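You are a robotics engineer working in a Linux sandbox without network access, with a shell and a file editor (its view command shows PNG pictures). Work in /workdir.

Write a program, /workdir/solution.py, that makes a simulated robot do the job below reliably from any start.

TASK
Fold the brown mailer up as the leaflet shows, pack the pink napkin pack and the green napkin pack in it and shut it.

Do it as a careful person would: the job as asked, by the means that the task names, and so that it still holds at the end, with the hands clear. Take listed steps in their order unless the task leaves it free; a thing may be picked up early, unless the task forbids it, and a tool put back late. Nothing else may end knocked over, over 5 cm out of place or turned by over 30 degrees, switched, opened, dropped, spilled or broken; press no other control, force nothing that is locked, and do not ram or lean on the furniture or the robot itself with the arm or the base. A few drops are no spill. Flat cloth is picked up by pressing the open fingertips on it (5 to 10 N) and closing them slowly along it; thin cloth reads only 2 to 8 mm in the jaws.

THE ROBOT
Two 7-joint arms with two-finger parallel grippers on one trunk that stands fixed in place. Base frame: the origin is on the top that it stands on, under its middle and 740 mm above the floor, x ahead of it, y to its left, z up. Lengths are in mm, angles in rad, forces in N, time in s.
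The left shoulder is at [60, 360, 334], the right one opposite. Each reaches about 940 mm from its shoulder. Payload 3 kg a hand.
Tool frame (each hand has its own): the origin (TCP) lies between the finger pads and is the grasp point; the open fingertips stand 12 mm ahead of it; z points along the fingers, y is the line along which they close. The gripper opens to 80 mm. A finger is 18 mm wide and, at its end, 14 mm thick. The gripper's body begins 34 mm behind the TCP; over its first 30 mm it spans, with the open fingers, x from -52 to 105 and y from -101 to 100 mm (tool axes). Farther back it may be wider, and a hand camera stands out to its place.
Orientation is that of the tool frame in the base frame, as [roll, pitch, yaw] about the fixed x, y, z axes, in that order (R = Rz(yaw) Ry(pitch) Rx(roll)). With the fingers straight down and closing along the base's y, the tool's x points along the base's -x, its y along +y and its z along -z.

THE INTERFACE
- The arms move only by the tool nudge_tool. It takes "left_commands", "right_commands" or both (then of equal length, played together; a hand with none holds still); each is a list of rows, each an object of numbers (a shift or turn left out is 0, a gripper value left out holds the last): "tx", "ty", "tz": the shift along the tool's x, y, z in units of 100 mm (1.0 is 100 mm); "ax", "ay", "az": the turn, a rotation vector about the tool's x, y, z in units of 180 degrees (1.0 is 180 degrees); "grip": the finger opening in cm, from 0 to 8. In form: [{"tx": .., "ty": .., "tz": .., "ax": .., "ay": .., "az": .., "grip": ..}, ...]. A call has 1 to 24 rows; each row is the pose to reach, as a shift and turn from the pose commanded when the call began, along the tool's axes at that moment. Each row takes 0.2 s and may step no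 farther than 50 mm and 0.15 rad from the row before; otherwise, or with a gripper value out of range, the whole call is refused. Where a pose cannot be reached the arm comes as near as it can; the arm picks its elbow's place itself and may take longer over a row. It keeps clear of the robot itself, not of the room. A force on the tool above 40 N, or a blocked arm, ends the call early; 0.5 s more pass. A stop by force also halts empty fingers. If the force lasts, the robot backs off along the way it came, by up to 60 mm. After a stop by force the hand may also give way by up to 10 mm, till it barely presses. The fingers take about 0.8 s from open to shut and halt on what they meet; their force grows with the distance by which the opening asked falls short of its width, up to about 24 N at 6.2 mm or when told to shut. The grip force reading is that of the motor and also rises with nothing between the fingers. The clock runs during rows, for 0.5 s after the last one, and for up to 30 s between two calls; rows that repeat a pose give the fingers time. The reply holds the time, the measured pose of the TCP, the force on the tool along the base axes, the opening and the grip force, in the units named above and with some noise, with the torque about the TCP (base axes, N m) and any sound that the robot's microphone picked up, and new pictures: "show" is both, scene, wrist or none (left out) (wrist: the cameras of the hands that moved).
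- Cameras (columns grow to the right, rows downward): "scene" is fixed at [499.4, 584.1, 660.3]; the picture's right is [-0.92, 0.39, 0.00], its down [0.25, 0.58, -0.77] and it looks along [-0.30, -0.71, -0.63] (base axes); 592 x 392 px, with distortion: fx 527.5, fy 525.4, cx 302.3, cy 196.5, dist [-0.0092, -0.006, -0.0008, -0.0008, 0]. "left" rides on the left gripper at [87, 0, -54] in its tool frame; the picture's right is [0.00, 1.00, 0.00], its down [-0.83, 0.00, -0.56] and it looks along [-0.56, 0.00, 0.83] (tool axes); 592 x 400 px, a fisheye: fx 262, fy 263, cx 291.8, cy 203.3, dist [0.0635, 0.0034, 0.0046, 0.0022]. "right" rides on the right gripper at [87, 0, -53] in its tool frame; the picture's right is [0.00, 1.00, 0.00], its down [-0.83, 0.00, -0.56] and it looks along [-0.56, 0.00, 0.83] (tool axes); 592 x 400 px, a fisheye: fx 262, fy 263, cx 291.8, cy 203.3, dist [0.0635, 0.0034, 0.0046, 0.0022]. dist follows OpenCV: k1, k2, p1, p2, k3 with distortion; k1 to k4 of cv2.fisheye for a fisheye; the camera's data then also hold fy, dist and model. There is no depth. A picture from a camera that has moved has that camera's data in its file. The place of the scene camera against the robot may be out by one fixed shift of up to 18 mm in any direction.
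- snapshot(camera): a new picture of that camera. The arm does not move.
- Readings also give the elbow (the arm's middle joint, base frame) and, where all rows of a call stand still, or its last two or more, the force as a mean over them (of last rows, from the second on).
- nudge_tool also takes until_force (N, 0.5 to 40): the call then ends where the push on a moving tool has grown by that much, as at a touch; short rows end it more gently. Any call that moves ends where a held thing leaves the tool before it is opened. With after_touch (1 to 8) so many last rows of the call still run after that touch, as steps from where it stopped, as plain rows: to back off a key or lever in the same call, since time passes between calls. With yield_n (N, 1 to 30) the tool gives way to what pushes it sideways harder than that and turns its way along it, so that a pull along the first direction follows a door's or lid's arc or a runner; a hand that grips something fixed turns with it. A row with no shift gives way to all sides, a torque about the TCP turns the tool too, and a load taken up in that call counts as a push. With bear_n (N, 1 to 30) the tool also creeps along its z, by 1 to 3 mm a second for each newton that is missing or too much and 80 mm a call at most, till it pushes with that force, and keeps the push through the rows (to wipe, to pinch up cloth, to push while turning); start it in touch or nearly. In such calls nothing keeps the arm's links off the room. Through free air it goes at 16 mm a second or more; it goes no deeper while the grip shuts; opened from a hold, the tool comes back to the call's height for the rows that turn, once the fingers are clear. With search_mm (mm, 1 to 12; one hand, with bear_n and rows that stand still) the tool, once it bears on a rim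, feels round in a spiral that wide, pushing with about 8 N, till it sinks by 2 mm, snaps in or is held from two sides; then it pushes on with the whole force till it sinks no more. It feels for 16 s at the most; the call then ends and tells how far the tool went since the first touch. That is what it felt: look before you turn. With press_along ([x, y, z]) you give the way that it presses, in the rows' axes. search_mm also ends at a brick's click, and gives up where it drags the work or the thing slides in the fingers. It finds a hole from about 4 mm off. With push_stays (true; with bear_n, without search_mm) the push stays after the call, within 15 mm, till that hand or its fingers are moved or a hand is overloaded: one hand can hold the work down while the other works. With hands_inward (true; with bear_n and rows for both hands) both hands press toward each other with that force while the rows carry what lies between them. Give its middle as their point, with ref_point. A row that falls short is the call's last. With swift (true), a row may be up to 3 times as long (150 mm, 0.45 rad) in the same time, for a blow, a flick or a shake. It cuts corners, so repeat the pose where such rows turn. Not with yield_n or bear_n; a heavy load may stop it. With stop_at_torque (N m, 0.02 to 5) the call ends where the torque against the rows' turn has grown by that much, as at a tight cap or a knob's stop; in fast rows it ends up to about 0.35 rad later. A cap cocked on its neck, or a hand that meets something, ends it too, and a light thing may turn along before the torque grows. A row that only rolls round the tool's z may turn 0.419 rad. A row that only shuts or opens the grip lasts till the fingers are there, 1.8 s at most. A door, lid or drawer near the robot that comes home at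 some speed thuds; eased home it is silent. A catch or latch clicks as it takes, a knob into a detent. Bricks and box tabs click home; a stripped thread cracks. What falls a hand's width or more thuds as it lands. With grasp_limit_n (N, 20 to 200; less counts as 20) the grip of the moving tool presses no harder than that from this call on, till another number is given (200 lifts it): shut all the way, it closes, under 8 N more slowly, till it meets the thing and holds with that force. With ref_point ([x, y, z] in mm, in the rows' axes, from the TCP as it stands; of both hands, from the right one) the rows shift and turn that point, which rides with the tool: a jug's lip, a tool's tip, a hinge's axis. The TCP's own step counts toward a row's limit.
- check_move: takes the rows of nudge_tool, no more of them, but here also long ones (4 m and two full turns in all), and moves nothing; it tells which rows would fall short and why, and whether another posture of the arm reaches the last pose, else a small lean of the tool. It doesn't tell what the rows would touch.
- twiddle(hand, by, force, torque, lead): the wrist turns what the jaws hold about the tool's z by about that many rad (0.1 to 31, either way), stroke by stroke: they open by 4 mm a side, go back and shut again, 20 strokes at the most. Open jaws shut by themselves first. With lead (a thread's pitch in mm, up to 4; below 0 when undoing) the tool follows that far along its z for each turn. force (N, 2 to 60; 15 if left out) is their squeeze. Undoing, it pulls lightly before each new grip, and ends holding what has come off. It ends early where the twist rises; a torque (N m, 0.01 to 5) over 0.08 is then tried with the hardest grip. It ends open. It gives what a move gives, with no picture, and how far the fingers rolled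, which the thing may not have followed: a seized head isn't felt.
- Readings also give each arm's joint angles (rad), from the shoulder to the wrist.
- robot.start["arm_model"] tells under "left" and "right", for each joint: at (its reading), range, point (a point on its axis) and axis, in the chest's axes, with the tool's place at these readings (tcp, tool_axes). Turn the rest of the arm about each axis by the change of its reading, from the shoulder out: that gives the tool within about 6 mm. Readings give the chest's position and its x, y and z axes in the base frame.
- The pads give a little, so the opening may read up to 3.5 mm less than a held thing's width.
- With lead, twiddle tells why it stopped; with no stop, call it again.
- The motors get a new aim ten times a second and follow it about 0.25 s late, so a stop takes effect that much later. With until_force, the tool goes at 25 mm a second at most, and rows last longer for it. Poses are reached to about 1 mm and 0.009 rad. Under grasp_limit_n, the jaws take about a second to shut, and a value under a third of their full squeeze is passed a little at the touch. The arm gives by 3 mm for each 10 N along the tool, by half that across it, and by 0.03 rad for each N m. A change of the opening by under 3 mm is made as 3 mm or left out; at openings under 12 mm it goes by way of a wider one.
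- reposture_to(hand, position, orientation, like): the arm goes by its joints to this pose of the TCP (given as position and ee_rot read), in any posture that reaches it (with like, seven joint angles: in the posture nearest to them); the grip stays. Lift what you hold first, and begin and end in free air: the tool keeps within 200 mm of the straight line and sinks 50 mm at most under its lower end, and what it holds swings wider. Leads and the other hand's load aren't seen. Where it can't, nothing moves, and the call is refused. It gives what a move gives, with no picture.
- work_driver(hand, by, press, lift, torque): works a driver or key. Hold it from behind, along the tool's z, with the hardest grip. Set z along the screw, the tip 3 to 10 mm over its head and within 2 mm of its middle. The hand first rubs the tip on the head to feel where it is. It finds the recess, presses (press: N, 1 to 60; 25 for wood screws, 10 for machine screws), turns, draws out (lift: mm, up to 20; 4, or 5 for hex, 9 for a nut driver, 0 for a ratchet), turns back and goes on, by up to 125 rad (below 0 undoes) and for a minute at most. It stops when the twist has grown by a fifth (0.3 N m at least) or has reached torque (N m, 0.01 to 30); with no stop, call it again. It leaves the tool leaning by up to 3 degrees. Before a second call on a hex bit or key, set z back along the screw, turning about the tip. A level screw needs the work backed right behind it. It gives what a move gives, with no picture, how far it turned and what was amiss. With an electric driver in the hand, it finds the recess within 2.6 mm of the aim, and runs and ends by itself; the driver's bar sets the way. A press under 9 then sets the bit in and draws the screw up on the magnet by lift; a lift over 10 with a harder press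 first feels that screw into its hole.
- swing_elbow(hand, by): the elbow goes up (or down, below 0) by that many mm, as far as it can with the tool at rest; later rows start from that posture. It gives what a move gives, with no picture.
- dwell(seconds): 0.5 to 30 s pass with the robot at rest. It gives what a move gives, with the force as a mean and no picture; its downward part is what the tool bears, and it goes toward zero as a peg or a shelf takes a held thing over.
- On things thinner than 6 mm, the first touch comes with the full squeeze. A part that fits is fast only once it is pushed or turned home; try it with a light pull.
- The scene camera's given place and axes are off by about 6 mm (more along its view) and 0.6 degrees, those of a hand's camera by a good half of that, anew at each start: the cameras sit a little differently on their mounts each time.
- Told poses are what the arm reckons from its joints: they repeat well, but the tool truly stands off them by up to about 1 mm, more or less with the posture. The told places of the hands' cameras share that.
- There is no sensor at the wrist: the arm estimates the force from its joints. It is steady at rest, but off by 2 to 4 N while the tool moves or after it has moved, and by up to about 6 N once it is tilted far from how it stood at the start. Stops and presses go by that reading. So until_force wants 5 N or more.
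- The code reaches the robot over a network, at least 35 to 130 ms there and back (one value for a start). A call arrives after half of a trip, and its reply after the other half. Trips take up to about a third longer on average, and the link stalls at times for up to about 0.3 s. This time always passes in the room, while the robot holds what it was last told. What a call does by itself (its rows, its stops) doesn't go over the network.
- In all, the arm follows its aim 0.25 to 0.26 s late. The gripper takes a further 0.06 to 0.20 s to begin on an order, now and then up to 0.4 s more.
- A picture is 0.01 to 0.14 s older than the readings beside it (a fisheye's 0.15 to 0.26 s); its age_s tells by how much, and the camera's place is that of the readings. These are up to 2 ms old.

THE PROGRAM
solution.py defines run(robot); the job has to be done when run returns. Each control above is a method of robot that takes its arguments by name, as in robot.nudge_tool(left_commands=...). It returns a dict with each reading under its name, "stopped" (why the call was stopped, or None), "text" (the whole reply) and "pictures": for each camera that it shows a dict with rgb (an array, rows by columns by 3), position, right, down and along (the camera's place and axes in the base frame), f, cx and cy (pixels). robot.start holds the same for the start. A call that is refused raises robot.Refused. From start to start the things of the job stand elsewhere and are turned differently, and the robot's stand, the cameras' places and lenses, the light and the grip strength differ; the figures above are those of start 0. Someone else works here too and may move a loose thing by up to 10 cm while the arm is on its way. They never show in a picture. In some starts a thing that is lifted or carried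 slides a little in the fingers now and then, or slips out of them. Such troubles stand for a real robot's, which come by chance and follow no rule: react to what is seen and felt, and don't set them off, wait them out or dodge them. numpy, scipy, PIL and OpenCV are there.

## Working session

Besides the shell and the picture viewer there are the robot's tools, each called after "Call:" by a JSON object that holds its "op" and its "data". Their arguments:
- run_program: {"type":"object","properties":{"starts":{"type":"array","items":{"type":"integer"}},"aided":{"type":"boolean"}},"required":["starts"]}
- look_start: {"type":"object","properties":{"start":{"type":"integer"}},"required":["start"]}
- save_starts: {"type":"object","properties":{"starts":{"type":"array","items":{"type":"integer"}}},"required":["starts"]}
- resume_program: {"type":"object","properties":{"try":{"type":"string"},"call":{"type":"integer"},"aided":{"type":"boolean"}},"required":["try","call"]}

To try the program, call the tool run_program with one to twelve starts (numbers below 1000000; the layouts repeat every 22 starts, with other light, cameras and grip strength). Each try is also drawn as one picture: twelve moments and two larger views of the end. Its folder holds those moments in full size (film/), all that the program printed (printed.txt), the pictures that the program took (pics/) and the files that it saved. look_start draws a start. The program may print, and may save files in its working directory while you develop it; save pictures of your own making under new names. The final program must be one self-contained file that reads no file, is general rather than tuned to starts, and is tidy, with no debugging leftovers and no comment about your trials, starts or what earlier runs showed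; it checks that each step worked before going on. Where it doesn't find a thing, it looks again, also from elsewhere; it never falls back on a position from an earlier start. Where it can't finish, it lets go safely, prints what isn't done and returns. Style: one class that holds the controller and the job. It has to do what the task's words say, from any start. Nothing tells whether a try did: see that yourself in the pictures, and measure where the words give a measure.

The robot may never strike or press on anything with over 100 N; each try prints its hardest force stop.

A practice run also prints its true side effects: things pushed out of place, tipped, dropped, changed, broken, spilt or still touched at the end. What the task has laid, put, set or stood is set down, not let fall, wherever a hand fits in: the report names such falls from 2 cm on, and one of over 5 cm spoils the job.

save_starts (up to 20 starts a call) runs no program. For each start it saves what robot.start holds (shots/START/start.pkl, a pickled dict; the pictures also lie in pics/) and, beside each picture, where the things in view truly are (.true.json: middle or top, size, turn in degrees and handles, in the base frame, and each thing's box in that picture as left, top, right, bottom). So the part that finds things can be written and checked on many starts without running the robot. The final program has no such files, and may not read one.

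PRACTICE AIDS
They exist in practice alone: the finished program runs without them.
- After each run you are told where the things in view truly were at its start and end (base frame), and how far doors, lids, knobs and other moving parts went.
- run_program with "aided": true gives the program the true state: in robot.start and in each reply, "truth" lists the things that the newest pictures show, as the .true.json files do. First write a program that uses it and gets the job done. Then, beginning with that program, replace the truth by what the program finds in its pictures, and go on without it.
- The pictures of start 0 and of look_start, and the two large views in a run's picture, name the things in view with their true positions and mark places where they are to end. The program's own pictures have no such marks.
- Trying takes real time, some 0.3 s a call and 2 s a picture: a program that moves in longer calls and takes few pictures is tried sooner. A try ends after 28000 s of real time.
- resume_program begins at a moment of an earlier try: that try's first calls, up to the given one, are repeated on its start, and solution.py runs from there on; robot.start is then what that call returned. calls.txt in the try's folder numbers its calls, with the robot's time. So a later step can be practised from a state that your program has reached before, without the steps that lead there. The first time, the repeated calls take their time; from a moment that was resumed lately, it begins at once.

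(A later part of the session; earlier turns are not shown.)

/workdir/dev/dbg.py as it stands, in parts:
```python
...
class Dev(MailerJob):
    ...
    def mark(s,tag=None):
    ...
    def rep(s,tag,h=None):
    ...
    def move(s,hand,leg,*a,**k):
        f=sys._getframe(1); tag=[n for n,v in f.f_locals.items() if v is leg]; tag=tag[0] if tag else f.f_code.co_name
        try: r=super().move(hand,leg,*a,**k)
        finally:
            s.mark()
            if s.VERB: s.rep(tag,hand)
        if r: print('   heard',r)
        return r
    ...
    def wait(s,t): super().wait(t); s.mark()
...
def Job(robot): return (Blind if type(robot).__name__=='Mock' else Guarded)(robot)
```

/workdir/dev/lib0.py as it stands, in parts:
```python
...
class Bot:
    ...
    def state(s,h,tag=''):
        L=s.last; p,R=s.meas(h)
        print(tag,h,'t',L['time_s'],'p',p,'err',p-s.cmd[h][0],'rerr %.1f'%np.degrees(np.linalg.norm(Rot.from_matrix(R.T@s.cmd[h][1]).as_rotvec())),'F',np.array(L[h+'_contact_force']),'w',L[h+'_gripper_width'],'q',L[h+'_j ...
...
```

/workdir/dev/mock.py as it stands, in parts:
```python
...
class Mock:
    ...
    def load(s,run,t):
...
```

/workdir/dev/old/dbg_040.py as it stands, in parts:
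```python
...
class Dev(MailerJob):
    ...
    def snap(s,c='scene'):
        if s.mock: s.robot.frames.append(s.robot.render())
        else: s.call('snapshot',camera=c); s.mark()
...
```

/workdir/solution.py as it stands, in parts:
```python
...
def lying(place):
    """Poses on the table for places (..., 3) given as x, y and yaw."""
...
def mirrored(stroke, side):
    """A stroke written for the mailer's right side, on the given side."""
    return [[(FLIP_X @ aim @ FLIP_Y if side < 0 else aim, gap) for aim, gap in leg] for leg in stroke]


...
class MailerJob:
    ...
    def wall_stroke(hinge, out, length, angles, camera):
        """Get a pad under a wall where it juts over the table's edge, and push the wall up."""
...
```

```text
== laying the green pack aside: call 30 t45 cpu4
pick right green [167.6 176.2  35.6] [ 1.2  0.4  0.1  2.2 -0.1  0.6 -2.4]
33 above M-1-2+0  |r F1,1,0 w80.0
  35 pack green [168.4 171.5  35.5] err [ 0.4 -3.5 -0.5] z 8.0 tilt 0
36 pick M-1-2+0  |r F1,1,-1 w80.0
37 down M-1-2+0  |r F-0,3,1 w80.0
38 grip M-1-2+0  |r F-0,2,2 w50.7
39 pick M-1-2+0  |r F1,2,-3 w50.7
set down [ 120. -680.  225.]
Setback (laying the green pack aside): it found no way there; nothing moved.
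40 rise M-1-2+0  |r F1,-2,-3 w50.7
set down [ 120. -680.  225.]
While letting go: it found no way there; nothing moved.
  44 pack green None [ 192. -751.   -1.]
  57 pack green None [ 293. -151.   -1.]
  71 pack green None [294.  -1. 179.]
NOT DONE the green pack is not to be seen
== end: call 71 t119 cpu6

start 17: the program ran to its end; ended at 649 s after 272 calls; force stops 3, the hardest at 43 N; side effects: none; picture: runs/041_start17/film.png
truly, at the start (base frame, mm): brown mailer middle [320.0, 0.0, 2.0], turned 58.0 degrees; pink napkin pack middle [292.0, -387.0, 8.0], turned -48.0 degrees; brown mailer inside top [317.0, 2.0, 3.0], turned 58.0 degrees; green napkin pack middle [293.0, 370.0, 8.0], turned 172.0 degrees; brown mailer right inner wall middle [421.0, 164.0, 2.0], turned to 0.0 degrees (shut 90.0, open 0.0); brown mailer right wall top middle [404.0, 137.0, 2.0], turned to 0.0 degrees (shut 90.0, open 0.0); brown mailer right outer wall middle [387.0, 109.0, 2.0], turned to -0.0 degrees (shut 90.0, open 0.0); brown mailer right front ear middle [458.0, 57.0, 2.0], turned to -0.0 degrees (shut 90.0, open 0.0); brown mailer right back ear middle [309.0, 149.0, 2.0], turned to 0.0 degrees (shut 90.0, open 0.0); brown mailer left front ear middle [331.0, -149.0, 2.0], turned to -0.0 degrees (shut 90.0, open 0.0); brown mailer front wall middle [395.0, -46.0, 2.0], turned to 0.0 degrees (shut 90.0, open 0.0); brown mailer right lid wing middle [226.0, 185.0, 2.0], turned to 0.0 degrees (shut 90.0, open 0.0); brown mailer back wall middle [244.0, 46.0, 2.0], turned to -0.0 degrees (shut 90.0, open 0.0)
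truly, at the end (base frame, mm): brown mailer middle [277.0, -4.0, 2.0], turned -166.0 degrees; pink napkin pack middle [302.0, -542.0, 8.0], turned -46.0 degrees; brown mailer inside top [277.0, -8.0, 3.0], turned -166.0 degrees; green napkin pack middle [302.0, 541.0, 8.0], turned -134.0 degrees; brown mailer right front ear middle [143.0, 30.0, 29.0], turned to -0.9 degrees (shut 90.0, open 0.0); brown mailer front wall middle [261.0, 59.0, 30.0], turned to 78.0 degrees (shut 90.0, open 0.0); brown mailer right outer wall middle [152.0, -35.0, 2.0], turned to 0.4 degrees (shut 90.0, open 0.0); brown mailer right wall top middle [120.0, -43.0, 2.0], turned to 1.1 degrees (shut 90.0, open 0.0); brown mailer left lid wing middle [406.0, -73.0, 112.0], turned to 0.9 degrees (shut 90.0, open 0.0); brown mailer left inner wall middle [430.0, 35.0, 48.0], turned to 66.8 degrees (shut 90.0, open 0.0); brown mailer left front ear middle [358.0, 57.0, 35.0], turned to 93.2 degrees (shut 90.0, open 0.0); brown mailer left back ear middle [384.0, -25.0, 38.0], turned to 79.8 degrees (shut 90.0, open 0.0); brown mailer right back ear middle [176.0, -101.0, 27.0], turned to 0.2 degrees (shut 90.0, open 0.0); brown mailer right inner wall middle [89.0, -50.0, 3.0], turned to 0.4 degrees (shut 90.0, open 0.0); brown mailer right lid wing middle [195.0, -126.0, 112.0], turned to 0.0 degrees (shut 90.0, open 0.0); brown mailer left outer wall middle [400.0, 27.0, 9.0], turned to 13.8 degrees (shut 90.0, open 0.0)
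truly, parts that move: brown mailer right inner wall turns from 90 (shut) to 0 (open) degrees: 0 at the start, 0 to 1.3 on the way, 0.4 at the end; brown mailer right wall top turns from 90 (shut) to 0 (open) degrees: 0 at the start, -0.6 to 1.8 on the way, 1.1 at the end; brown mailer right outer wall turns from 90 (shut) to 0 (open) degrees: -0 at the start, -0.5 to 2.2 on the way, 0.4 at the end; brown mailer right front ear turns from 90 (shut) to 0 (open) degrees: -0 at the start, -2.5 to -0 on the way, -0.9 at the end; brown mailer right back ear turns from 90 (shut) to 0 (open) degrees: 0 at the start, 0 to 1.3 on the way, 0.2 at the end; brown mailer left front ear turns from 90 (shut) to 0 (open) degrees: -0 at the start, -2.5 to 156.5 on the way, 93.2 at the end; brown mailer front wall turns from 90 (shut) to 0 (open) degrees: 0 at the start, 0 to 135.6 on the way, 78 at the end; brown mailer right lid wing turns from 90 (shut) to 0 (open) degrees: 0 at the start, 0 to 0 on the way, 0 at the end
ture right off 0.34 True
227 find[0.003] [ 304.1   -6.1 -165.4] err [0.4 0.8 0.4] fw=78+25 lbe=81+3 lwt=19+33 liw=86+38 BAD
haul left [ 304.   -7. -165.] [ 309.5   -3.5 -165. ] [ 315.    0. -165.]
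  232 glance [-2.1 -0.2  0.1] 0.004 0.001 true [0. 0. 0.]
233 take_wall M+0+0+0  |l F1,-1,1 w71.6
234 hold M-1+0+0 fw=90 |l F1,-1,-1 w2.7
235 grip M-1+0+0  |l F1,-1,-0 w2.7
236 haul M-13-4+0  |l F3,-1,0 w2.7
237 leave_wall M-1+0+0 fw=78 |l F1,1,-0 w71.6
238 leave_wall M-1+0+0  |l F2,1,-2 w71.6
241 find[0.0] [ 315.9   -2.2 -165.6] err [-0.6 -2.1  0.6] low=19-10 lwt=19+9 BAD
prepared left [ 316.    0. -165.] gap 28
  246 glance [-1.1  2.4 -0.7] 0.008 0.001 true [0. 0. 0.]
247 take_wall M+0+0+0  |r F0,-0,0 w71.6
248 hold M+2-1+0 fw=90 |r F2,1,-1 w2.7
249 grip M+2-1+0  |r F1,-0,2 w2.7
250 fold_side M+2-1+0  |r F2,2,16 w2.7 e5
252 fold_flap M+2-1+0  |l F2,-0,1 w0.0
253 fold M+36+11-13 lfe=92 low=27 liw=89 |l F1,-3,-1 w0.2
Setback (rolling the side walls): the left hand was stopped in row 21 (left hand): the force on the tool passed its limit at 40 N (the readings are from after the stop); the commanded pose is now the measured one.
254 let_go M+32+9-12 tilt4 fw=92 lfe=94 low=44 lwt=8 liw=50 row=2 rwt=2 |l F1,-3,-3 w24.4 e2
255 rise M+21-4+0 tilt2 fw=89 bw=66 lwt=11 liw=57 |l F1,-1,-2 w24.1 e2
256 let_go M+20-2-1 fw=78 low=22 row=1 |r F0,-0,-1 w26.9
While letting go: the right hand fell short of its aim.
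FIND FAILED the right arm finds no free way
256 find[] [ 316.    0. -165.] err [20.1 -2.3 -1. ] lfe=93-5 low=22-4 lwt=11+8 liw=57+29 BAD
prepared left [ 296.   -3. -166.] gap 17
  262 glance [-1.5  1.8 -0.1] 0.009 0.007 true [0. 0. 0.]
263 take_wall M+0+0+0  |r F1,2,0 w72.2
264 hold M+2-0+0 fw=90 |r F1,-0,8 w2.7
265 grip M+2+0+0  |r F1,-0,0 w2.7
266 fold_side M+3-1+0  |r F3,3,17 w2.7 e5
268 fold_flap M+3-1+0  |l F0,-2,-1 w0.0
269 fold M+20-3-1 low=14 lwt=16 liw=67 |l F2,-1,-1 w0.0
Setback (rolling the side walls): the left hand was stopped in row 21 (left hand): the force on the tool passed its limit at 40 N (the readings are from after the stop); the commanded pose is now the measured one.
270 let_go M+18-5+0  |l F1,-1,-1 w23.9
271 rise M+18-5+0  |l F2,-1,-1 w23.9
272 let_go M+19-4+0 fw=78 |r F1,2,-3 w26.9
While letting go: the right hand fell short of its aim.
FIND FAILED the right arm finds no free way
272 find[] [ 296.   -3. -166.] err [18.7 -3.6  0. ] lfe=93-5 low=14+9 lwt=16-4 liw=67-10 BAD
NOT DONE rolling the side walls did not work
== end: call 272 t649 cpu34

start 1: the program ran to its end; ended at 139 s after 84 calls; force stops 0; side effects: none; picture: runs/041_start1/film.png
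truly, at the start (base frame, mm): brown mailer middle [234.0, 10.0, 2.0], turned 72.0 degrees; pink napkin pack middle [235.0, -324.0, 8.0], turned -79.0 degrees; brown mailer inside top [231.0, 11.0, 3.0], turned 72.0 degrees; green napkin pack middle [207.0, 324.0, 8.0], turned 45.0 degrees; brown mailer left front ear middle [281.0, -132.0, 2.0], turned to -0.0 degrees (shut 90.0, open 0.0); brown mailer front wall middle [319.0, -16.0, 2.0], turned to 0.0 degrees (shut 90.0, open 0.0); brown mailer left wall top middle [186.0, -143.0, 2.0], turned to 0.0 degrees (shut 90.0, open 0.0); brown mailer left outer wall middle [196.0, -112.0, 2.0], turned to -0.0 degrees (shut 90.0, open 0.0); brown mailer left inner wall middle [176.0, -174.0, 2.0], turned to 0.0 degrees (shut 90.0, open 0.0); brown mailer right front ear middle [354.0, 99.0, 2.0], turned to -0.0 degrees (shut 90.0, open 0.0)
truly, at the end (base frame, mm): brown mailer middle [234.0, 10.0, 2.0], turned 72.0 degrees; pink napkin pack middle [235.0, -324.0, 8.0], turned -79.0 degrees; brown mailer inside top [231.0, 11.0, 3.0], turned 72.0 degrees; green napkin pack middle [207.0, 324.0, 8.0], turned 45.0 degrees; brown mailer front wall middle [319.0, -16.0, 2.0], turned to 0.0 degrees (shut 90.0, open 0.0); brown mailer back wall middle [150.0, 37.0, 2.0], turned to -0.0 degrees (shut 90.0, open 0.0); brown mailer right outer wall middle [273.0, 132.0, 2.0], turned to -0.0 degrees (shut 90.0, open 0.0); brown mailer left outer wall middle [196.0, -112.0, 2.0], turned to -0.0 degrees (shut 90.0, open 0.0); brown mailer right front ear middle [354.0, 99.0, 2.0], turned to -0.0 degrees (shut 90.0, open 0.0); brown mailer left front ear middle [281.0, -132.0, 2.0], turned to -0.0 degrees (shut 90.0, open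 0.0); brown mailer right wall top middle [283.0, 164.0, 2.0], turned to 0.0 degrees (shut 90.0, open 0.0); brown mailer right back ear middle [188.0, 152.0, 2.0], turned to 0.0 degrees (shut 90.0, open 0.0); brown mailer left back ear middle [115.0, -79.0, 2.0], turned to 0.0 degrees (shut 90.0, open 0.0); brown mailer left wall top middle [186.0, -143.0, 2.0], turned to 0.0 degrees (shut 90.0, open 0.0); brown mailer right inner wall middle [293.0, 194.0, 2.0], turned to 0.0 degrees (shut 90.0, open 0.0); brown mailer left inner wall middle [176.0, -174.0, 2.0], turned to 0.0 degrees (shut 90.0, open 0.0)
truly, parts that move: brown mailer left front ear turns from 90 (shut) to 0 (open) degrees: -0 at the start, -0 to -0 on the way, -0 at the end; brown mailer front wall turns from 90 (shut) to 0 (open) degrees: 0 at the start, 0 to 0 on the way, 0 at the end; brown mailer left wall top turns from 90 (shut) to 0 (open) degrees: 0 at the start, 0 to 0 on the way, 0 at the end; brown mailer left outer wall turns from 90 (shut) to 0 (open) degrees: -0 at the start, -0 to -0 on the way, -0 at the end; brown mailer left inner wall turns from 90 (shut) to 0 (open) degrees: 0 at the start, 0 to 0 on the way, 0 at the end; brown mailer right front ear turns from 90 (shut) to 0 (open) degrees: -0 at the start, -0 to -0 on the way, -0 at the end; brown mailer right wall top turns from 90 (shut) to 0 (open) degrees: 0 at the start, 0 to 0 on the way, 0 at the end; brown mailer right outer wall turns from 90 (shut) to 0 (open) degrees: -0 at the start, -0 to -0 on the way, -0 at the end
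  30 pack pink [ 238.  -323.8  101.3] err [3.  0.2 0.3] z 8.0 tilt 0
  30 pack green [208.  324.1  45.7] err [1.  0.1 0.7] z 8.0 tilt 0
30 survey [234.9  10.7  72.6] err [-0.9  0.6 -0.6]  
table [[-0.002, 1.0, 650.058], [-1.0, -0.002, 338.969], [0.002, -1.0, 648.002], [1.0, 0.002, 398.298]]
== laying the green pack aside: call 30 t47 cpu4
Setback (laying the green pack aside): no arm can lay the green pack aside.
  34 pack green [208.9 320.3  44.9] err [ 1.9 -3.7 -0.1] z 8.0 tilt 0
37 find[0.001] [234.7  11.3  72.7] err [-1.5  0.3 -0.7]  
Setback (laying the green pack aside): no arm can lay the green pack aside.
  41 pack green None [207. 324.  45.]
  54 pack green [207.6 324.1  45.7] err [0.6 0.1 0.7] z 8.0 tilt 0
57 find[0.001] [235.4   9.9  72.6] err [-0.3  1.4 -0.6]  
Setback (laying the green pack aside): no arm can lay the green pack aside.
  61 pack green [209.2 320.7  46. ] err [ 2.2 -3.3  1. ] z 8.0 tilt 0
64 find[0.001] [234.9  11.2  72.7] err [-1.4  0.5 -0.7]  
Setback (laying the green pack aside): no arm can lay the green pack aside.
  68 pack green None [207. 324.  45.]
  81 pack green [207.  325.   47.9] err [-0.   1.   2.9] z 8.0 tilt 0
84 find[0.001] [235.4  10.4  72.6] err [-0.8  1.2 -0.6]  
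NOT DONE laying the green pack aside did not work
== end: call 84 t138 cpu8

start 12: the program ran to its end; ended at 746 s after 480 calls; force stops 0; side effects: none; picture: runs/041_start12/film.png
truly, at the start (base frame, mm): brown mailer middle [151.0, 169.0, 2.0], turned 92.0 degrees; pink napkin pack middle [118.0, -133.0, 8.0], turned 108.0 degrees; brown mailer inside top [147.0, 168.0, 3.0], turned 92.0 degrees; green napkin pack middle [-2.0, 585.0, 8.0], turned 142.0 degrees; brown mailer left front ear middle [242.0, 51.0, 2.0], turned to -0.0 degrees (shut 90.0, open 0.0); brown mailer front wall middle [239.0, 172.0, 2.0], turned to 0.0 degrees (shut 90.0, open 0.0)
truly, at the end (base frame, mm): brown mailer middle [220.0, 172.0, 2.0], turned 92.0 degrees; pink napkin pack middle [139.0, 639.0, 8.0], turned -135.0 degrees; brown mailer inside top [216.0, 172.0, 3.0], turned 92.0 degrees; green napkin pack middle [-2.0, 585.0, 8.0], turned 142.0 degrees; brown mailer front wall middle [308.0, 175.0, 2.0], turned to 0.0 degrees (shut 90.0, open 0.0); brown mailer back wall middle [131.0, 169.0, 2.0], turned to 0.0 degrees (shut 90.0, open 0.0); brown mailer right outer wall middle [215.0, 300.0, 2.0], turned to 0.0 degrees (shut 90.0, open 0.0); brown mailer left outer wall middle [224.0, 44.0, 2.0], turned to 0.0 degrees (shut 90.0, open 0.0); brown mailer right front ear middle [302.0, 296.0, 2.0], turned to 0.0 degrees (shut 90.0, open 0.0); brown mailer left front ear middle [311.0, 54.0, 2.0], turned to 0.0 degrees (shut 90.0, open 0.0); brown mailer right back ear middle [128.0, 290.0, 2.0], turned to 0.0 degrees (shut 90.0, open 0.0); brown mailer right wall top middle [214.0, 333.0, 2.0], turned to -0.0 degrees (shut 90.0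, open 0.0); brown mailer left back ear middle [137.0, 48.0, 2.0], turned to 0.0 degrees (shut 90.0, open 0.0); brown mailer left wall top middle [225.0, 12.0, 2.0], turned to -0.0 degrees (shut 90.0, open 0.0); brown mailer right inner wall middle [213.0, 365.0, 2.0], turned to -0.0 degrees (shut 90.0, open 0.0); brown mailer left inner wall middle [226.0, -21.0, 2.0], turned to -0.0 degrees (shut 90.0, open 0.0)
truly, parts that move: brown mailer left front ear turns from 90 (shut) to 0 (open) degrees: -0 at the start, -0 to -0 on the way, 0 at the end; brown mailer front wall turns from 90 (shut) to 0 (open) degrees: 0 at the start, 0 to 0.1 on the way, 0 at the end; brown mailer right inner wall turns from 90 (shut) to 0 (open) degrees: 0 at the start, 0 to 0 on the way, -0 at the end; brown mailer right wall top turns from 90 (shut) to 0 (open) degrees: 0 at the start, 0 to 0 on the way, -0 at the end; brown mailer right front ear turns from 90 (shut) to 0 (open) degrees: -0 at the start, -0 to -0 on the way, 0 at the end; brown mailer left outer wall turns from 90 (shut) to 0 (open) degrees: -0 at the start, -0 to -0 on the way, 0 at the end; brown mailer left wall top turns from 90 (shut) to 0 (open) degrees: 0 at the start, 0 to 0 on the way, -0 at the end; brown mailer right outer wall turns from 90 (shut) to 0 (open) degrees: -0 at the start, -0 to -0 on the way, 0 at the end
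F-1,2,6 w60.1 e3
392 drag M-1-1+0  |r F0,3,3 w60.0 e2
393 rise M-1-1+0  |r F-1,1,-0 w60.0
   posture right off 0.20 False
   posture right off 0.20 True
398 find[0.001] [219.4 172.8  91.9] err [-0.9 -0.6  0.1]  
drag [-0.1 -0. ]
  402 glance [ 1. -0.  0.] 0.003 0.003 true [ 0.6 -0.8  0.1]
403 drag M-1-1+0  |r F-2,-1,1 w60.0
404 down M-1-1+0  |r F-0,-0,5 w59.9 e2
405 drag M-1-1+0  |r F-0,0,5 w59.9 e2
406 rise M-1-1+0  |r F-1,0,0 w60.0
   posture right off 0.21 False
   posture right off 0.21 True
411 find[0.001] [219.5 173.1  91.8] err [-1.1 -0.4  0.2]  
drag [-0.3 -0. ]
  415 glance [1.  0.1 0. ] 0.003 0.004 true [ 0.5 -1.1  0.2]
416 drag M-1-0+0  |r F1,-1,1 w60.0
417 down M-1-0+0  |r F-1,2,5 w60.1 e2
418 drag M-1+1+0  |r F-0,0,4 w60.0 e2
419 rise M-1+1+0  |r F0,-0,1 w60.0
   posture right off 0.21 False
   posture right off 0.21 True
424 find[0.001] [218.9 173.   91.8] err [-1.  -0.   0.2]  
drag [0.3 0. ]
  428 glance [-1.5  0.2  0.1] 0.001 0.001 true [ 0.1 -1.   0.2]
429 drag M-1-0+0  |r F0,1,1 w60.0
430 down M-1-0+0  |r F-2,1,5 w60.1 e2
431 drag M-1-0+0  |r F-1,1,5 w60.1 e2
432 rise M-1-0+0  |r F-0,1,0 w60.0
437 find[0.001] [219.  173.1  91.8] err [-1.1 -0.   0.2]  
drag [0.2 0. ]
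  441 glance [-1.6  0.5  0.1] 0.001 0.001 true [ 0.  -1.1  0.2]
442 drag M-1-0+0  |r F0,1,1 w60.0
443 down M-1-0+0  |r F-1,1,5 w60.1 e2
444 drag M-1-0+0  |r F-1,1,4 w60.1 e2
445 rise M-1-0+0  |r F-0,-1,-0 w60.0
   posture right off 0.21 False
   posture right off 0.21 True
450 find[0.001] [218.8 172.8  91.8] err [-0.8 -0.1  0.2]  
drag [0.4 0. ]
  454 glance [-1.2  0.6  0. ] 0.001 0.001 true [ 0.2 -0.8  0.2]
455 drag M-1-0+0  |r F1,1,0 w60.0
456 down M-1-0+0  |r F-0,2,6 w59.9 e2
457 drag M-1-0+0  |r F3,2,3 w59.9 e2
458 rise M-1-0+0  |r F0,2,1 w60.0
   posture right off 0.20 False
   posture right off 0.20 True
463 find[0.002] [219.2 172.7  91.8] err [-0.7  0.2  0.2]  
drag [0. 0.]
  467 glance [-1.3  0.8  0. ] 0.001 0.001 true [-0.2 -0.7  0.2]
468 drag M-1+0+0  |r F1,1,0 w60.0
469 down M-1-1+0  |r F-2,2,6 w60.1 e2
470 drag M-1-1+0  |r F-2,2,5 w60.1 e2
471 rise M-1-1+0  |r F-1,0,0 w60.0
   posture right off 0.20 False
   posture right off 0.20 True
476 find[0.001] [219.6 173.2  91.9] err [-1.3 -0.4  0.1]  
Setback (raising the front wall): the blank does not slide to the table's edge.
   posture right off 0.20 False
   posture right off 0.20 True
480 find[0.001] [219.6 173.2  91.9] err [-1.2 -0.4  0.1]  
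NOT DONE raising the front wall did not work
== end: call 480 t745 cpu30
```

```bash
cd /workdir/runs; grep -v "posture" 041_start0/printed.txt | sed -n 1,135p | cut -c1-150
```

```text
  29 pack pink [ 260.  -485.3   51.9] err [-1.   2.7 -0.1] z 8.0 tilt 0
  29 pack green [150.1 218.5  88.3] err [-1.9  1.5  0.3] z 8.0 tilt 0
29 survey [ 260.8 -121.8  129. ] err [-1.   0.6 -0. ]  
table [[-1.0, 0.0, 346.0], [0.0, -1.0, 748.0], [1.0, 0.0, 398.0], [0.0, 1.0, 552.0]]
== laying the pink pack aside: call 29 t45 cpu4
== laying the green pack aside: call 29 t45 cpu4
pick right green [150.1 218.5  88.3] [ 0.8  0.5  0.6  2.1 -0.5  0.6  0.2]
32 above M-1+1-0  |r F0,1,1 w80.0
  34 pack green [149.6 218.9  88.1] err [-2.4  1.9  0.1] z 8.0 tilt 0
35 pick M-1+1-0  |r F-0,1,-1 w80.0
36 down M-1+1-0  |r F-0,0,1 w80.0
37 grip M-1+1-0  |r F-1,0,1 w50.3
38 pick M-1+1-0  |r F0,-1,-2 w50.3
set down [ 320. -600.    0.]
40 set_down M-1+1-0  |r F-2,1,-0 w50.3
41 set_down M-1+1-0  |r F-0,1,6 w50.4
42 set_down M-1+1-0  |r F1,-0,1 w80.0
43 above M-1+1-0  |r F2,-1,0 w80.0
  45 pack green [ 318.6 -600.3  180.3] err [0.6 0.7 0.3] z 8.0 tilt 0
== raising the front wall: call 45 t75 cpu5
drag [37.5  0. ]
  48 glance [-1.9 -0.8  0. ] 0.002 0.002 true [ 0.2 -1.2 -0. ]
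49 drag M-1+1-0  |r F0,-1,1 w60.0
50 down M-1+1-0  |r F2,2,7 w60.0 e2
51 drag M-2-0-0  |r F0,0,1 w60.0
52 rise M-2-0-0  |r F1,-0,1 w60.0
55 find[0.001] [ 262.  -122.8  129. ] err [-0.1  0.1 -0. ]  
drag [36.3  0. ]
  59 glance [-2.1  0.4  0. ] 0.001 0.001 true [-0.  -0.2 -0. ]
60 drag M-0+0-0  |r F2,-0,0 w60.0
61 down M-0+0-0  |r F2,2,8 w60.1 e2
62 drag M-4-3-0  |r F-0,-1,2 w59.9
63 rise M-4-3-0  |r F0,0,-1 w60.0 e2
66 find[0.001] [ 266.7 -122.9  129. ] err [-1.1  0.5 -0. ]  
drag [31.6  0. ]
  70 glance [-2.1  0.2  0. ] 0.001 0.001 true [ 0.3 -1.1 -0. ]
71 drag M-1+0-0  |r F-0,-0,1 w60.0
72 down M-1+0-0  |r F1,2,8 w60.0 e2
73 drag M-17-20-0  |r F3,3,9 w60.0 e2
74 rise M-17-20-0  |r F-0,1,-0 w60.0
77 find[0.001] [ 292.3 -122.3  129. ] err [-1.  -0.1 -0. ]  
  81 glance [-2.1 -0.  -0.1] 0.002 0.002 true [ 0.7 -0.7 -0. ]
82 raise_wall M-1-0-0  |l F0,-1,-0 w80.0
83 down M-1-0-0  |l F7,-2,20 w80.0 e7
85 push_wall M-1-0-0  |r F-0,-1,1 w54.0
87 push M-2+3-1 fw=135 |r F0,-2,6 w53.9 e3
89 away M-3+3-1 fw=78 |r F1,-1,1 w54.0
90 above M-3+3-1  |l F-0,-0,-0 w80.0
95 find[0.0] [ 290.8 -125.1  128.1] err [-1.4 -0.4 -0.1]  
== raising the back wall: call 95 t185 cpu7
haul left [ 290.8 -125.1  128.1] [ 290.4 -122.6   19.1] [ 290. -120.  -90.]
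  98 glance [0.8 0.6 0.1] 0.001 0.001 true [ 1.2 -0.9 -0.1]
99 take_wall M-1-0-0  |l F-0,1,0 w72.0
100 hold M-2+1-0 fw=90 |l F1,-2,-1 w2.8
101 grip M-2+1-0  |l F1,-2,-1 w2.8
104 haul M+6-4+142  |l F-0,-1,1 w2.8
105 leave_wall M-2+0+0 fw=78 |l F0,-1,0 w71.8
106 leave_wall M-2+0+0  |l F0,1,-1 w71.8
110 find[0.0] [ 289.7 -117.   -89.7] err [ 1.   0.3 -0.3]  
prepared right [ 289.7 -117.   -89.7] gap 33
  114 glance [ 0.9  1.1 -0.1] 0.013 0.011 true [ 0.3 -1.  -0.3]
115 raise_wall M+1+0-0  |l F-1,-0,-0 w79.7
116 down M+1+0-0  |l F-5,-3,22 w79.8 e7
118 push_wall M+1+0-0 bw=-2 ld=-4 low=-2 |r F-3,2,2 w54.1
122 push M+1-1-0 bw=135 ld=14 t=3 low=-0 |r F-1,1,1 w54.1
124 away M+1-1-0 bw=76 ld=6 |r F-1,-0,2 w54.0
125 above M+1-1-0  |l F-1,1,0 w79.7
130 find[0.0] [ 288.8 -116.6  -89.9] err [ 1.4  0.2 -0.1]  
== rolling the side walls: call 130 t280 cpu13
haul left [ 288.8 -116.6  -89.9] [301.9 -98.3 -67.4] [315. -80. -45.]
  133 glance [ 1.  -0.7 -0.4] 0.001 0.001 true [ 0.2 -1.4 -0.1]
134 take_wall M+1+0-0  |l F-1,-0,-0 w71.8
135 hold M+1+0-0 fw=90 bw=72 |l F-0,0,2 w2.8
136 grip M+1+0-0  |l F-0,0,1 w2.8
137 haul M-36+26+45 bw=70 |l F-3,1,-0 w2.8
138 leave_wall M+1-0+0 fw=78 |l F-2,1,-2 w71.8
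139 leave_wall M+1-0+0  |l F1,2,-1 w71.8
142 find[0.0] [315.6 -80.3 -45.2] err [ 0.8 -0.3  0.2]  
prepared right [315.6 -80.3 -45.2] gap 14
  145 glance [ 1.1 -0.   0.2] 0.005 0.005 true [ 0.4 -0.7  0.2]
146 take_wall M+1-0+0  |l F0,1,0 w71.8
147 hold M-1+0+0 fw=90 |l F-1,2,-0 w2.8
148 grip M-1+0+0  |l F-2,2,2 w2.8
149 fold_side M-1-0+0  |l F-1,1,12 w2.8 e4
151 fold_flap M-1-0+0  |r F-1,1,-0 w0.0
152 fold M-1+1+0 rfe=150 |r F1,1,-1 w0.0
154 away M-1-0+0 rfe=86 |r F0,0,-2 w0.0
157 fold_flap M-1-0+0  |r F0,2,2 w79.7
159 fold M-1+0+0 bw=78 rbe=144 |r F-0,-1,2 w79.6
161 away M-1-0+0 rbe=82 |r F-1,-0,0 w79.7
164 push_wall M-1-0+0 bw=72 |r F-2,1,1 w53.8
166 push M-1-0+0 rfe=88 row=64 rwt=7 riw=6 |r F1,2,2 w53.9
168 away M-1-0+0 rfe=86 row=34 rwt=1 riw=1 |r F-1,1,2 w53.8
170 fold_side M-1-0+0  |r F0,0,0 w0.0
171 lift M-1-0+0 rfe=89 rbe=88 row=86 rwt=5 riw=4 |r F0,1,-0 w0.0
172 fold M-1-0+0 row=84 rwt=60 riw=35 |r F-2,0,4 w70.8
173 down M+2-0-1 row=89 rwt=32 riw=104 |r F-12,-3,26 w52.1 e8
175 squeeze M+5-0-1 bw=77 rwt=40 riw=113 |r F-10,-5,10 w27.1 e4
177 lock M+3+0-1 bw=82 rwt=62 riw=108 |r F1,-6,23 w17.8 e9
179 lock M+1-0+0 rbe=90 row=90 rwt=69 |r F4,-3,27 w16.1 e9
181 lock M+1-0+0 bw=83 riw=110 |r F4,-2,25 w16.1 e9
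182 loose M+1-0+0 row=88 rwt=56 riw=97 |r F-1,1,-1 w43.9
183 away M+1-0+0 rfe=87 rbe=83 row=52 rwt=40 riw=69 |r F-0,-0,0 w43.6
185 leave_wall M+1-0+0 fw=78 bw=72 |l F-2,1,-0 w71.8 e3
186 leave_wall M+1-0+0 t=1 |l F-1,3,1 w71.8 e3
190 find[0.0] [315.9 -79.  -45.3] err [ 1.5 -1.3  0.3] rwt=40-17 riw=69+21 BAD
prepared right [316. -81. -45.] gap 13
  193 glance [1.5 1.6 0. ] 0.006 0.006 true [0. 0. 0.]
194 take_wall M+0+0+0  |l F-1,0,1 w71.8
195 hold M-1-1+0 fw=90 |l F0,1,0 w2.8
196 grip M-1-1+0  |l F0,1,0 w2.8
197 fold_side M-1-1+0  |l F2,2,10 w2.9 e4
199 fold_flap M-1-1+0  |r F0,0,1 w0.0
200 fold M-40+16+17 tilt1 bw=71 row=65 riw=67 |r F1,-2,-1 w0.0
Setback (rolling the side walls): the right hand was stopped in row 21 (right hand): the force on the tool passed its limit at 40 N (the readings are 
201 let_go M-40+16+17 fw=78 row=52 |l F-1,3,1 w31.8
While letting go: the left hand fell short of its aim.
202 let_go M-50+19+16  |r F0,0,-1 w24.0
203 rise M-50+19+16  |r F-1,1,-1 w24.0
207 find[0.001] [293.1 -30.2 -29.2] err [ 1.6 -1.1  0.2]  
haul left [293.1 -30.2 -29.2] [304.1 -35.1 -37.1] [315. -40. -45.]
  210 glance [-1.3  0.8 -0.7] 0.001 0.001 true [ 0.9 -1.8  0.2]
211 take_wall M+2-1+0  |l F1,3,-0 w71.8
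212 hold M+2+0+0 fw=90 |l F1,0,-1 w2.8
213 grip M+2+0+0  |l F1,0,-1 w2.8
214 haul M+26+2-16 bw=69 |l F1,2,0 w2.8
215 leave_wall M+2+1+0 fw=78 |l F-0,1,2 w71.8
216 leave_wall M+2+1+0  |l F-1,2,1 w71.8
220 find[0.0] [316.5 -39.9 -44.6] err [ 1.2 -0.4 -0.4]  
prepared right [316.5 -39.9 -44.6] gap 12
  223 glance [ 1.7 -0.6  0.2] 0.003 0.003 true [ 0.5 -1.1 -0.4]
224 take_wall M+1-0-0  |l F-2,2,1 w71.8
225 hold M+0+0-0 fw=90 |l F-4,4,8 w2.9
226 grip M+0+0-0  |l F0,2,-0 w2.9
227 fold_side M+0+0-0  |l F-2,4,13 w2.9 e4
```

```bash
cd /workdir/runs; head -c 1500 ../dev/lock.py; echo; for r in 031 032 033 034 035 036 037; do echo "--- $r"; grep -n "iw=\|heard\|click" $r*/printed.txt | cut -c1-130 | tail -22; done
```

```text
# mock checkpoint: a box with locked sides
import sys,pickle,numpy as np,mock
ns={}; exec(open('/workdir/solution.py').read(),ns)
r=mock.Mock(int(sys.argv[1])); A={n:90 for n in ns['PANELS'] if n not in('base','lid','tuck') and 'wing' not in n}; A['lid']=5
r.put(np.array(eval(sys.argv[2]),float),A); r.start={**r.start,**r.reply(None)}
j=ns['Aided'](r); j.survey(); j.table[0,2]=mock.EDGE[int(sys.argv[1])%22]; j.rest('left','right'); j.find_mailer(); print(j.angles); j.mark(sys.argv[3])

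--- 031
--- 032
--- 033
25:95 push M+0+0+0 low=64 lwt=7 liw=6 |l F-2,-1,-1 w54.1
26:97 away M+0+0+0 low=34 lwt=1 liw=1 |l F1,-1,-2 w54.1
28:100 lift M+0+0+0 lfe=89 lbe=89 low=87 lwt=5 liw=4 |l F-2,-1,1 w0.0
29:101 fold M+0+0+0 lbe=91 low=82 lwt=76 liw=19 |l F-1,0,4 w69.9
30:102 down M+0+0+0 bw=80 lbe=89 low=88 lwt=64 liw=86 |l F1,-1,3 w49.9
31:103 fold_side M-1+1+0 lbe=90 lwt=63 liw=94 |l F-2,-2,2 w30.7
32:104 fold_side M+1-0+0 lwt=61 liw=104 |l F-2,-0,0 w23.1
42:    heard += self.move(hand, [aim] * 3, step=1.2, turn=2)
--- 034
19:100 lift M+1+1+0 lbe=89 low=87 lwt=5 liw=4 |l F-0,-1,-0 w0.0
20:101 fold M+1-0+0 lbe=87 low=81 lwt=76 liw=20 |l F1,1,2 w69.7
21:102 down M+1+1+0 bw=80 lbe=89 low=88 lwt=63 liw=87 |l F0,-1,2 w49.9
22:103 fold_side M+0+0+0 lwt=60 liw=98 |l F-3,-2,0 w30.2
23:104 fold_side M+1-0+0 liw=106 |l F1,-1,2 w23.4
24:106 fold_side M+1-0+0 bw=82 liw=101 |l F1,-1,1 w26.5
25:107 fold_side M+1-0+0 low=90 lwt=62 liw=114 |l F-0,1,-1 w12.0
26:108 fold_side M+1-1+0 liw=119 |l F3,-0,-0 w10.7
28:110 fold_side M+1-1+0 liw=117 |l F3,-1,2 w8.8
29:111 loose M+1-0+0 low=88 lwt=57 liw=97 |l F0,-0,-0 w50.7
30:112 away M+1-0+0 lbe=85 low=52 lwt=39 liw=69 |l F-0,-1,-0 w50.4
41:126 fold M+42+16-15 fw=87 bw=75 low=71 liw=66 |l F-33,4,3 w0.0 e13
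42:128 away M+14-0+0 tilt1 fw=90 bw=73 lbe=84 low=51 lwt=29 liw=54 |l F0,2,-1 w0.0
45:135 away M+15+1+0 bw=75 lfe=92 lbe=80 low=53 lwt=39 liw=63 |l F-1,0,-1 w80.1
52:146 down M+16+1+0 liw=72 |l F-1,-2,3 w49.9
53:147 fold_side M+18+1+0 lfe=90 lbe=100 low=64 lwt=-6 liw=116 |l F-6,-3,12 w35.9 e5
55:149 fold_side M+18+1+0 lbe=85 low=56 lwt=-8 liw=118 |l F-7,-0,3 w35.6 e2
56:150 fold_side M+17-0+0 lfe=88 low=52 lwt=-11 liw=120 |l F-5,-0,0 w35.4 e2
57:151 fold_side M+16+1+0 lfe=86 low=50 lwt=-13 liw=122 |l F-4,0,0 w35.4
58:152 fold_side M+16+1+0 liw=125 |l F-5,-0,-0 w34.3
60:154 loose M+15+1+0 low=52 lwt=13 liw=101 |l F-0,0,-0 w50.2
61:155 away M+15+1+0 lbe=85 lwt=9 liw=74 |l F-0,1,1 w50.2
--- 035
2:> 12 0 12 24 111 go M+1+1+0 lwt=65 liw=113 |l F1,-1,2 w12.5
12:> 12 0 12 14.5 116 go M+1+1+0 liw=110 |l F3,-1,7 w12.2 e4
16:> 12 0 12 14.5 118 go M+1+1+0 liw=109 |l F1,-1,7 w12.7 e4
20:> 16 0 16 24 120 go M+1+1+0 lwt=65 liw=107 |l F1,1,-1 w16.1
22:> 30 0 30 24 121 go M+1-0+0 low=88 lwt=59 liw=95 |l F-0,-0,-1 w30.2
--- 036
10:> 12 0 12 8.5 124 go M+1+1+0 lwt=80 liw=99 |l F2,-6,22 w12.2 e9
11:   heard click, click
13:> 16 0 16 8.5 125 go M+1+1+0 bw=88 lwt=89 liw=92 |l F-1,-4,18 w16.1 e8
--- 037
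16:95 push M+1+1+0 low=65 lwt=7 liw=6 |l F-2,0,-1 w54.1
17:97 away M+0+0+0 low=34 lwt=1 liw=1 |l F0,0,-2 w54.1
19:100 lift M+0+0+0 lbe=89 low=87 lwt=4 liw=4 |l F-0,0,-0 w0.0
20:101 fold M+1+1+0 lbe=93 low=82 lwt=76 liw=19 |l F1,-0,4 w69.7
21:102 down M+0+0+0 bw=81 lbe=89 low=88 lwt=64 liw=86 |l F2,2,2 w49.9
22:105 squeeze M+1-1+0 bw=82 low=90 liw=112 |l F1,-0,0 w11.2
23:106 press M+1+1+0 lwt=70 liw=109 |l F1,-7,25 w10.9 e9
35:    heard += self.grip(hand, gap)
```

```bash
cd /workdir/runs; grep -v "posture" 041_start17/printed.txt | awk '/rolling the side/{f=1} f' | sed -n 1,45p | cut -c1-150
```

```text
== rolling the side walls: call 127 t262 cpu13
haul left [314.2  -2.1 -74.7] [ 314.6   -1.1 -119.8] [ 315.    0. -165.]
  131 glance [-0.5  0.5 -0.4] 0.001 0.001 true [-0.2  1.1  0.7]
132 take_wall M-1+0+1  |l F-0,-2,1 w71.6
133 hold M-0-0+1 fw=90 bw=71 |l F-1,-2,-0 w2.7
134 grip M-0-0+1  |l F-1,-2,-1 w2.7
136 haul M-2+1-90 bw=68 |l F-1,-2,-0 w2.7
137 leave_wall M+0+1+0 fw=78 |l F2,-0,0 w71.6
138 leave_wall M+0+1+0  |l F1,-0,-1 w71.6
141 find[0.0] [ 314.8   -2.4 -165.2] err [-0.6 -1.3  0.2] fw=78+4 
prepared left [ 314.8   -2.4 -165.2] gap 30
  146 glance [-1.3  4.7 -0.2] 0.014 0.001 true [0.2 1.4 0.2]
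147 take_wall M-1-1+0  |r F2,3,2 w72.0
148 hold M+1+0+0 fw=90 |r F2,0,0 w2.7
149 grip M+1+0+0  |r F1,0,3 w2.7
150 fold_side M+1+0+0  |r F1,3,13 w2.7 e5
152 fold_flap M+1+0-1  |l F1,-0,1 w0.0
153 fold M+2+1-1 lfe=151 |l F-0,1,-0 w0.0
155 away M+2+0-1 lfe=87 |l F2,-1,-1 w0.0
158 fold_flap M+2+0-1 lbe=2 |l F-0,-2,5 w79.8
160 fold M+2+1-1 bw=79 lbe=142 |l F1,-2,1 w79.8
162 away M+2+0-1 bw=76 lbe=81 |l F2,-1,0 w80.0
164 push_wall M+2+0-1 bw=71 |l F1,-3,1 w54.0
166 push M+2+0-1 low=64 lwt=7 liw=6 |l F-2,-2,0 w54.2
168 away M+2-1+0 low=33 lwt=1 liw=1 |l F2,-4,0 w54.0
171 fold_side M+2+0-1  |l F0,-1,2 w0.0
172 lift M+2+0-1 lfe=89 lbe=88 low=86 lwt=5 liw=4 |l F0,-1,-0 w0.0
173 fold M+2-1-1 lwt=56 liw=38 |l F4,0,3 w70.8
174 down M-0+1+0 low=89 lwt=27 liw=106 |l F16,-3,31 w52.7 e12
175 squeeze M-3+0+0 liw=103 |l F3,-3,7 w40.9
Setback (rolling the side walls): the left hand was stopped in row 3 (left hand): the force on the tool passed its limit at 43 N (the readings are fro
176 let_go M-2+1+0 lfe=87 lbe=81 low=50 lwt=29 liw=56 |l F2,-0,-2 w64.9 e3
177 rise M-2+1+0  |l F1,-0,-2 w64.9 e3
178 let_go M-2+1+0 fw=78 t=1 |r F2,0,0 w26.9 e4
179 rise M-2+1+0  |r F2,0,0 w26.9 e4
FIND FAILED the right arm finds no free way
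179 find[] [ 314.8   -2.4 -165.2] err [-2.   1.1  0.2] fw=78+11 bw=70+18 lfe=87+3 lbe=81+9 low=50+40 lwt=29+61 liw=56+34 BAD
prepared left [ 317.   -3. -165.] gap 20
  183 glance [-1.1  2.1 -0.9] 0.014 0.007 true [0. 0. 0.]
184 take_wall M+0+0+0  |r F2,1,-1 w71.8
185 hold M+1-0+0 fw=90 bw=70 |r F2,3,11 w2.7
186 grip M+1-0+0  |r F1,2,10 w2.7
187 fold_side M+1-0+0  |r F-2,1,13 w2.7 e5
189 fold_flap M+1-0+0  |l F2,-1,1 w0.0
190 fold M+24+21-19 bw=68 lfe=88 lbe=84 low=77 lwt=27 liw=48 |l F-1,-2,-0 w0.0
```

```bash
cd /workdir/dev; cat > mk.sh <<'E'
#!/bin/bash
cd /workdir/dev; cat parts/*.py dbg.py $1 > ../solution.py
python3 - $2 $3 >> ../solution.py <<'P'
import sys,pickle,glob,base64,zlib
st=None
if len(sys.argv)>2:
    L=pickle.load(open(glob.glob('/workdir/runs/%s/state.pkl'%(sys.argv[1] if '_' in sys.argv[1] else sys.argv[1]+'_*'))[0],'rb')); st=[r['state'] for r in L if r['state']['n']==int(sys.argv[2])][-1]
print('STATE=%r'%(st and base64.b64encode(zlib.compress(pickle.dumps(st)))))
P
E
cat >> dbg.py <<'E'
class Tee:
    """prints go to log.txt; only lines that start with ! are shown"""
    def __init__(s): s.f=open('log.txt','w'); s.o=sys.stdout; s.b=''
    def write(s,t):
        s.f.write(t); s.f.flush(); s.b+=t
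        while '\n' in s.b:
            l,s.b=s.b.split('\n',1)
            if l.startswith(('Setback','NOT DONE','== end','Traceback')): s.o.write(l[:130]+'\n')
    def flush(s): pass
def drive(robot,f,verb=1,quiet=True):
    import contextlib
    with contextlib.redirect_stdout(Tee() if quiet and type(robot).__name__!='Mock' else sys.stdout):
        j=Job(robot); j.VERB=verb
        try: f(j)
        except Setback as e: print('NOT DONE',e)
        except Exception: traceback.print_exc(file=sys.stdout)
        finally: j.mark('end'); j.flush()
E
cat > x8.py <<'E'
def run(robot): drive(robot,lambda j:j.run())
E
cat > x9.py <<'E'
def go(j):
    h='right'; M=lying(j.place); x=(np.linalg.inv(M)@j.aim[h])[0,3]; side=int(np.sign(x)); print(x)
    for a in (146,149,152,155,158,161,164,167):
        st=mirrored(j.wall_stroke((68,-59),(0,-1),58.5,(-13,a),-1),side)
        push=st[2][-1:]; j.move(h,push,step=2)
        if np.linalg.norm(j.reading[h+'_contact_force'])>30: break
    j.wait(4); j.rep('w',h); j.snap()
    away=st[3]; j.move(h,away,step=20)
    for i in range(3): j.wait(10); j.rep('w',h)
def run(robot): drive(robot,go,quiet=False)
E
./mk.sh x9.py 041_start0 87; sed -n 86,89p ../runs/041_start0/calls.txt | cut -c1-200; python3 - <<'E'
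import json
for t in json.load(open('/workdir/shots/0/pics/000_scene.true.json'))['things']:
    if 'mailer' in t['name']: print(t['name'],t.get('size'))
E
```

```text
86 164.9 s nudge_tool
87 165.9 s nudge_tool
88 170.5 s dwell
89 172.9 s nudge_tool
brown mailer [196.0, 118.0, 3.0]
brown mailer inside [152.0, 91.0]
brown mailer left front ear None
brown mailer front wall None
brown mailer left wall top None
brown mailer left outer wall None
brown mailer left inner wall None
brown mailer right front ear None
```

Call:
{"op": "resume_program", "data": {"try": "041_start0", "call": 87, "aided": true}}

```text
start 0: the program ran to its end; ended at 179 s after 9 calls; force stops 2, the hardest at 40 N; side effects: mailer is still touched; mailer front is still touched; mailer right side is still touched; picture: runs/042_start0/film.png
truly, at the start (base frame, mm): brown mailer middle [261.0, -123.0, 2.0], turned 129.0 degrees; pink napkin pack middle [261.0, -488.0, 8.0], turned -128.0 degrees; brown mailer inside top [258.0, -126.0, 3.0], turned 129.0 degrees; green napkin pack middle [152.0, 217.0, 8.0], turned -92.0 degrees; brown mailer left front ear middle [405.0, -163.0, 2.0], turned to -0.0 degrees (shut 90.0, open 0.0); brown mailer front wall middle [330.0, -68.0, 2.0], turned to 0.0 degrees (shut 90.0, open 0.0); brown mailer left wall top middle [362.0, -249.0, 2.0], turned to 0.0 degrees (shut 90.0, open 0.0); brown mailer left outer wall middle [342.0, -223.0, 2.0], turned to -0.0 degrees (shut 90.0, open 0.0); brown mailer left inner wall middle [382.0, -274.0, 2.0], turned to 0.0 degrees (shut 90.0, open 0.0); brown mailer right front ear middle [253.0, 26.0, 2.0], turned to -0.0 degrees (shut 90.0, open 0.0)
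truly, at the end (base frame, mm): brown mailer middle [292.0, -127.0, 2.0], turned 128.0 degrees; pink napkin pack middle [261.0, -488.0, 8.0], turned -128.0 degrees; brown mailer inside top [288.0, -129.0, 3.0], turned 128.0 degrees; brown mailer right outer wall middle [213.0, -25.0, 2.0], turned to -0.0 degrees (shut 90.0, open 0.0); brown mailer left front ear middle [389.0, -183.0, 35.0], turned to -68.9 degrees (shut 90.0, open 0.0); brown mailer right front ear middle [261.0, -18.0, 35.0], turned to -68.9 degrees (shut 90.0, open 0.0); brown mailer right wall top middle [193.0, 1.0, 2.0], turned to 0.3 degrees (shut 90.0, open 0.0); brown mailer right back ear middle [148.0, -84.0, 2.0], turned to 1.0 degrees (shut 90.0, open 0.0); brown mailer left outer wall middle [370.0, -228.0, 2.0], turned to 0.0 degrees (shut 90.0, open 0.0); brown mailer front wall middle [317.0, -107.0, 12.0], turned to 158.1 degrees (shut 90.0, open 0.0); brown mailer right inner wall middle [173.0, 26.0, 2.0], turned to -0.0 degrees (shut 90.0, open 0.0); brown mailer left wall top middle [390.0, -254.0, 2.0], turned to -0.0 degrees (shut 90.0, open 0.0); brown mailer left back ear middle [297.0, -276.0, 2.0], turned to 0.0 degrees (shut 90.0, open 0.0); brown mailer back wall middle [221.0, -181.0, 2.0], turned to 0.0 degrees (shut 90.0, open 0.0); brown mailer left inner wall middle [410.0, -279.0, 2.0], turned to -0.0 degrees (shut 90.0, open 0.0); brown mailer right lid wing middle [85.0, -149.0, 2.0], turned to 0.8 degrees (shut 90.0, open 0.0)
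truly, parts that move: brown mailer left front ear turns from 90 (shut) to 0 (open) degrees: -0 at the start, -68.9 to -0 on the way, -68.9 at the end; brown mailer front wall turns from 90 (shut) to 0 (open) degrees: 0 at the start, 0 to 158.1 on the way, 158.1 at the end; brown mailer left wall top turns from 90 (shut) to 0 (open) degrees: 0 at the start, 0 to 0 on the way, -0 at the end; brown mailer left outer wall turns from 90 (shut) to 0 (open) degrees: -0 at the start, -0 to -0 on the way, 0 at the end; brown mailer left inner wall turns from 90 (shut) to 0 (open) degrees: 0 at the start, 0 to 0 on the way, -0 at the end; brown mailer right front ear turns from 90 (shut) to 0 (open) degrees: -0 at the start, -68.9 to -0 on the way, -68.9 at the end; brown mailer right inner wall turns from 90 (shut) to 0 (open) degrees: 0 at the start, 0 to 0 on the way, -0 at the end; brown mailer right wall top turns from 90 (shut) to 0 (open) degrees: 0 at the start, 0 to 0.3 on the way, 0.3 at the end
state at 87 [7, 3]
-68.0
88 push M-2+3-1 fw=136 lfe=-3 rfe=-3 |r F0,-2,7 w53.8 e4
89 push M-2+3-1 fw=139 lfe=-8 rfe=-8 |r F2,-3,8 w53.9 e4
90 push M-2+3-1 fw=141 lfe=-13 rfe=-13 |r F1,-3,10 w53.6 e5
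91 push M-3+4-1 fw=143 lfe=-18 rfe=-18 |r F1,-4,12 w53.5 e6
92 push M-3+4-1 fw=146 lfe=-24 rfe=-24 |r F2,-2,14 w53.0 e6
93 push M-3+4-1 fw=148 lfe=-31 rfe=-31 |r F1,-1,18 w52.6 e7
94 push M-3+4-1 fw=152 lfe=-45 rfe=-45 |r F0,-0,17 w52.6 e7
95 push M-3+4-1 fw=158 lfe=-66 rfe=-66 |r F-0,2,15 w52.0 e5
96 w M-3+3-1 lfe=-69 rfe=-69 |r F-1,1,13 w52.6 e5
Traceback (most recent call last):
  File "solution.py", line 1681, in drive
    try: f(j)
         ~^^^
  File "solution.py", line 1691, in go
    j.wait(4); j.rep('w',h); j.snap()
                             ^^^^^^
AttributeError: 'Guarded' object has no attribute 'snap'
== end: call 96 t179 cpu1
```

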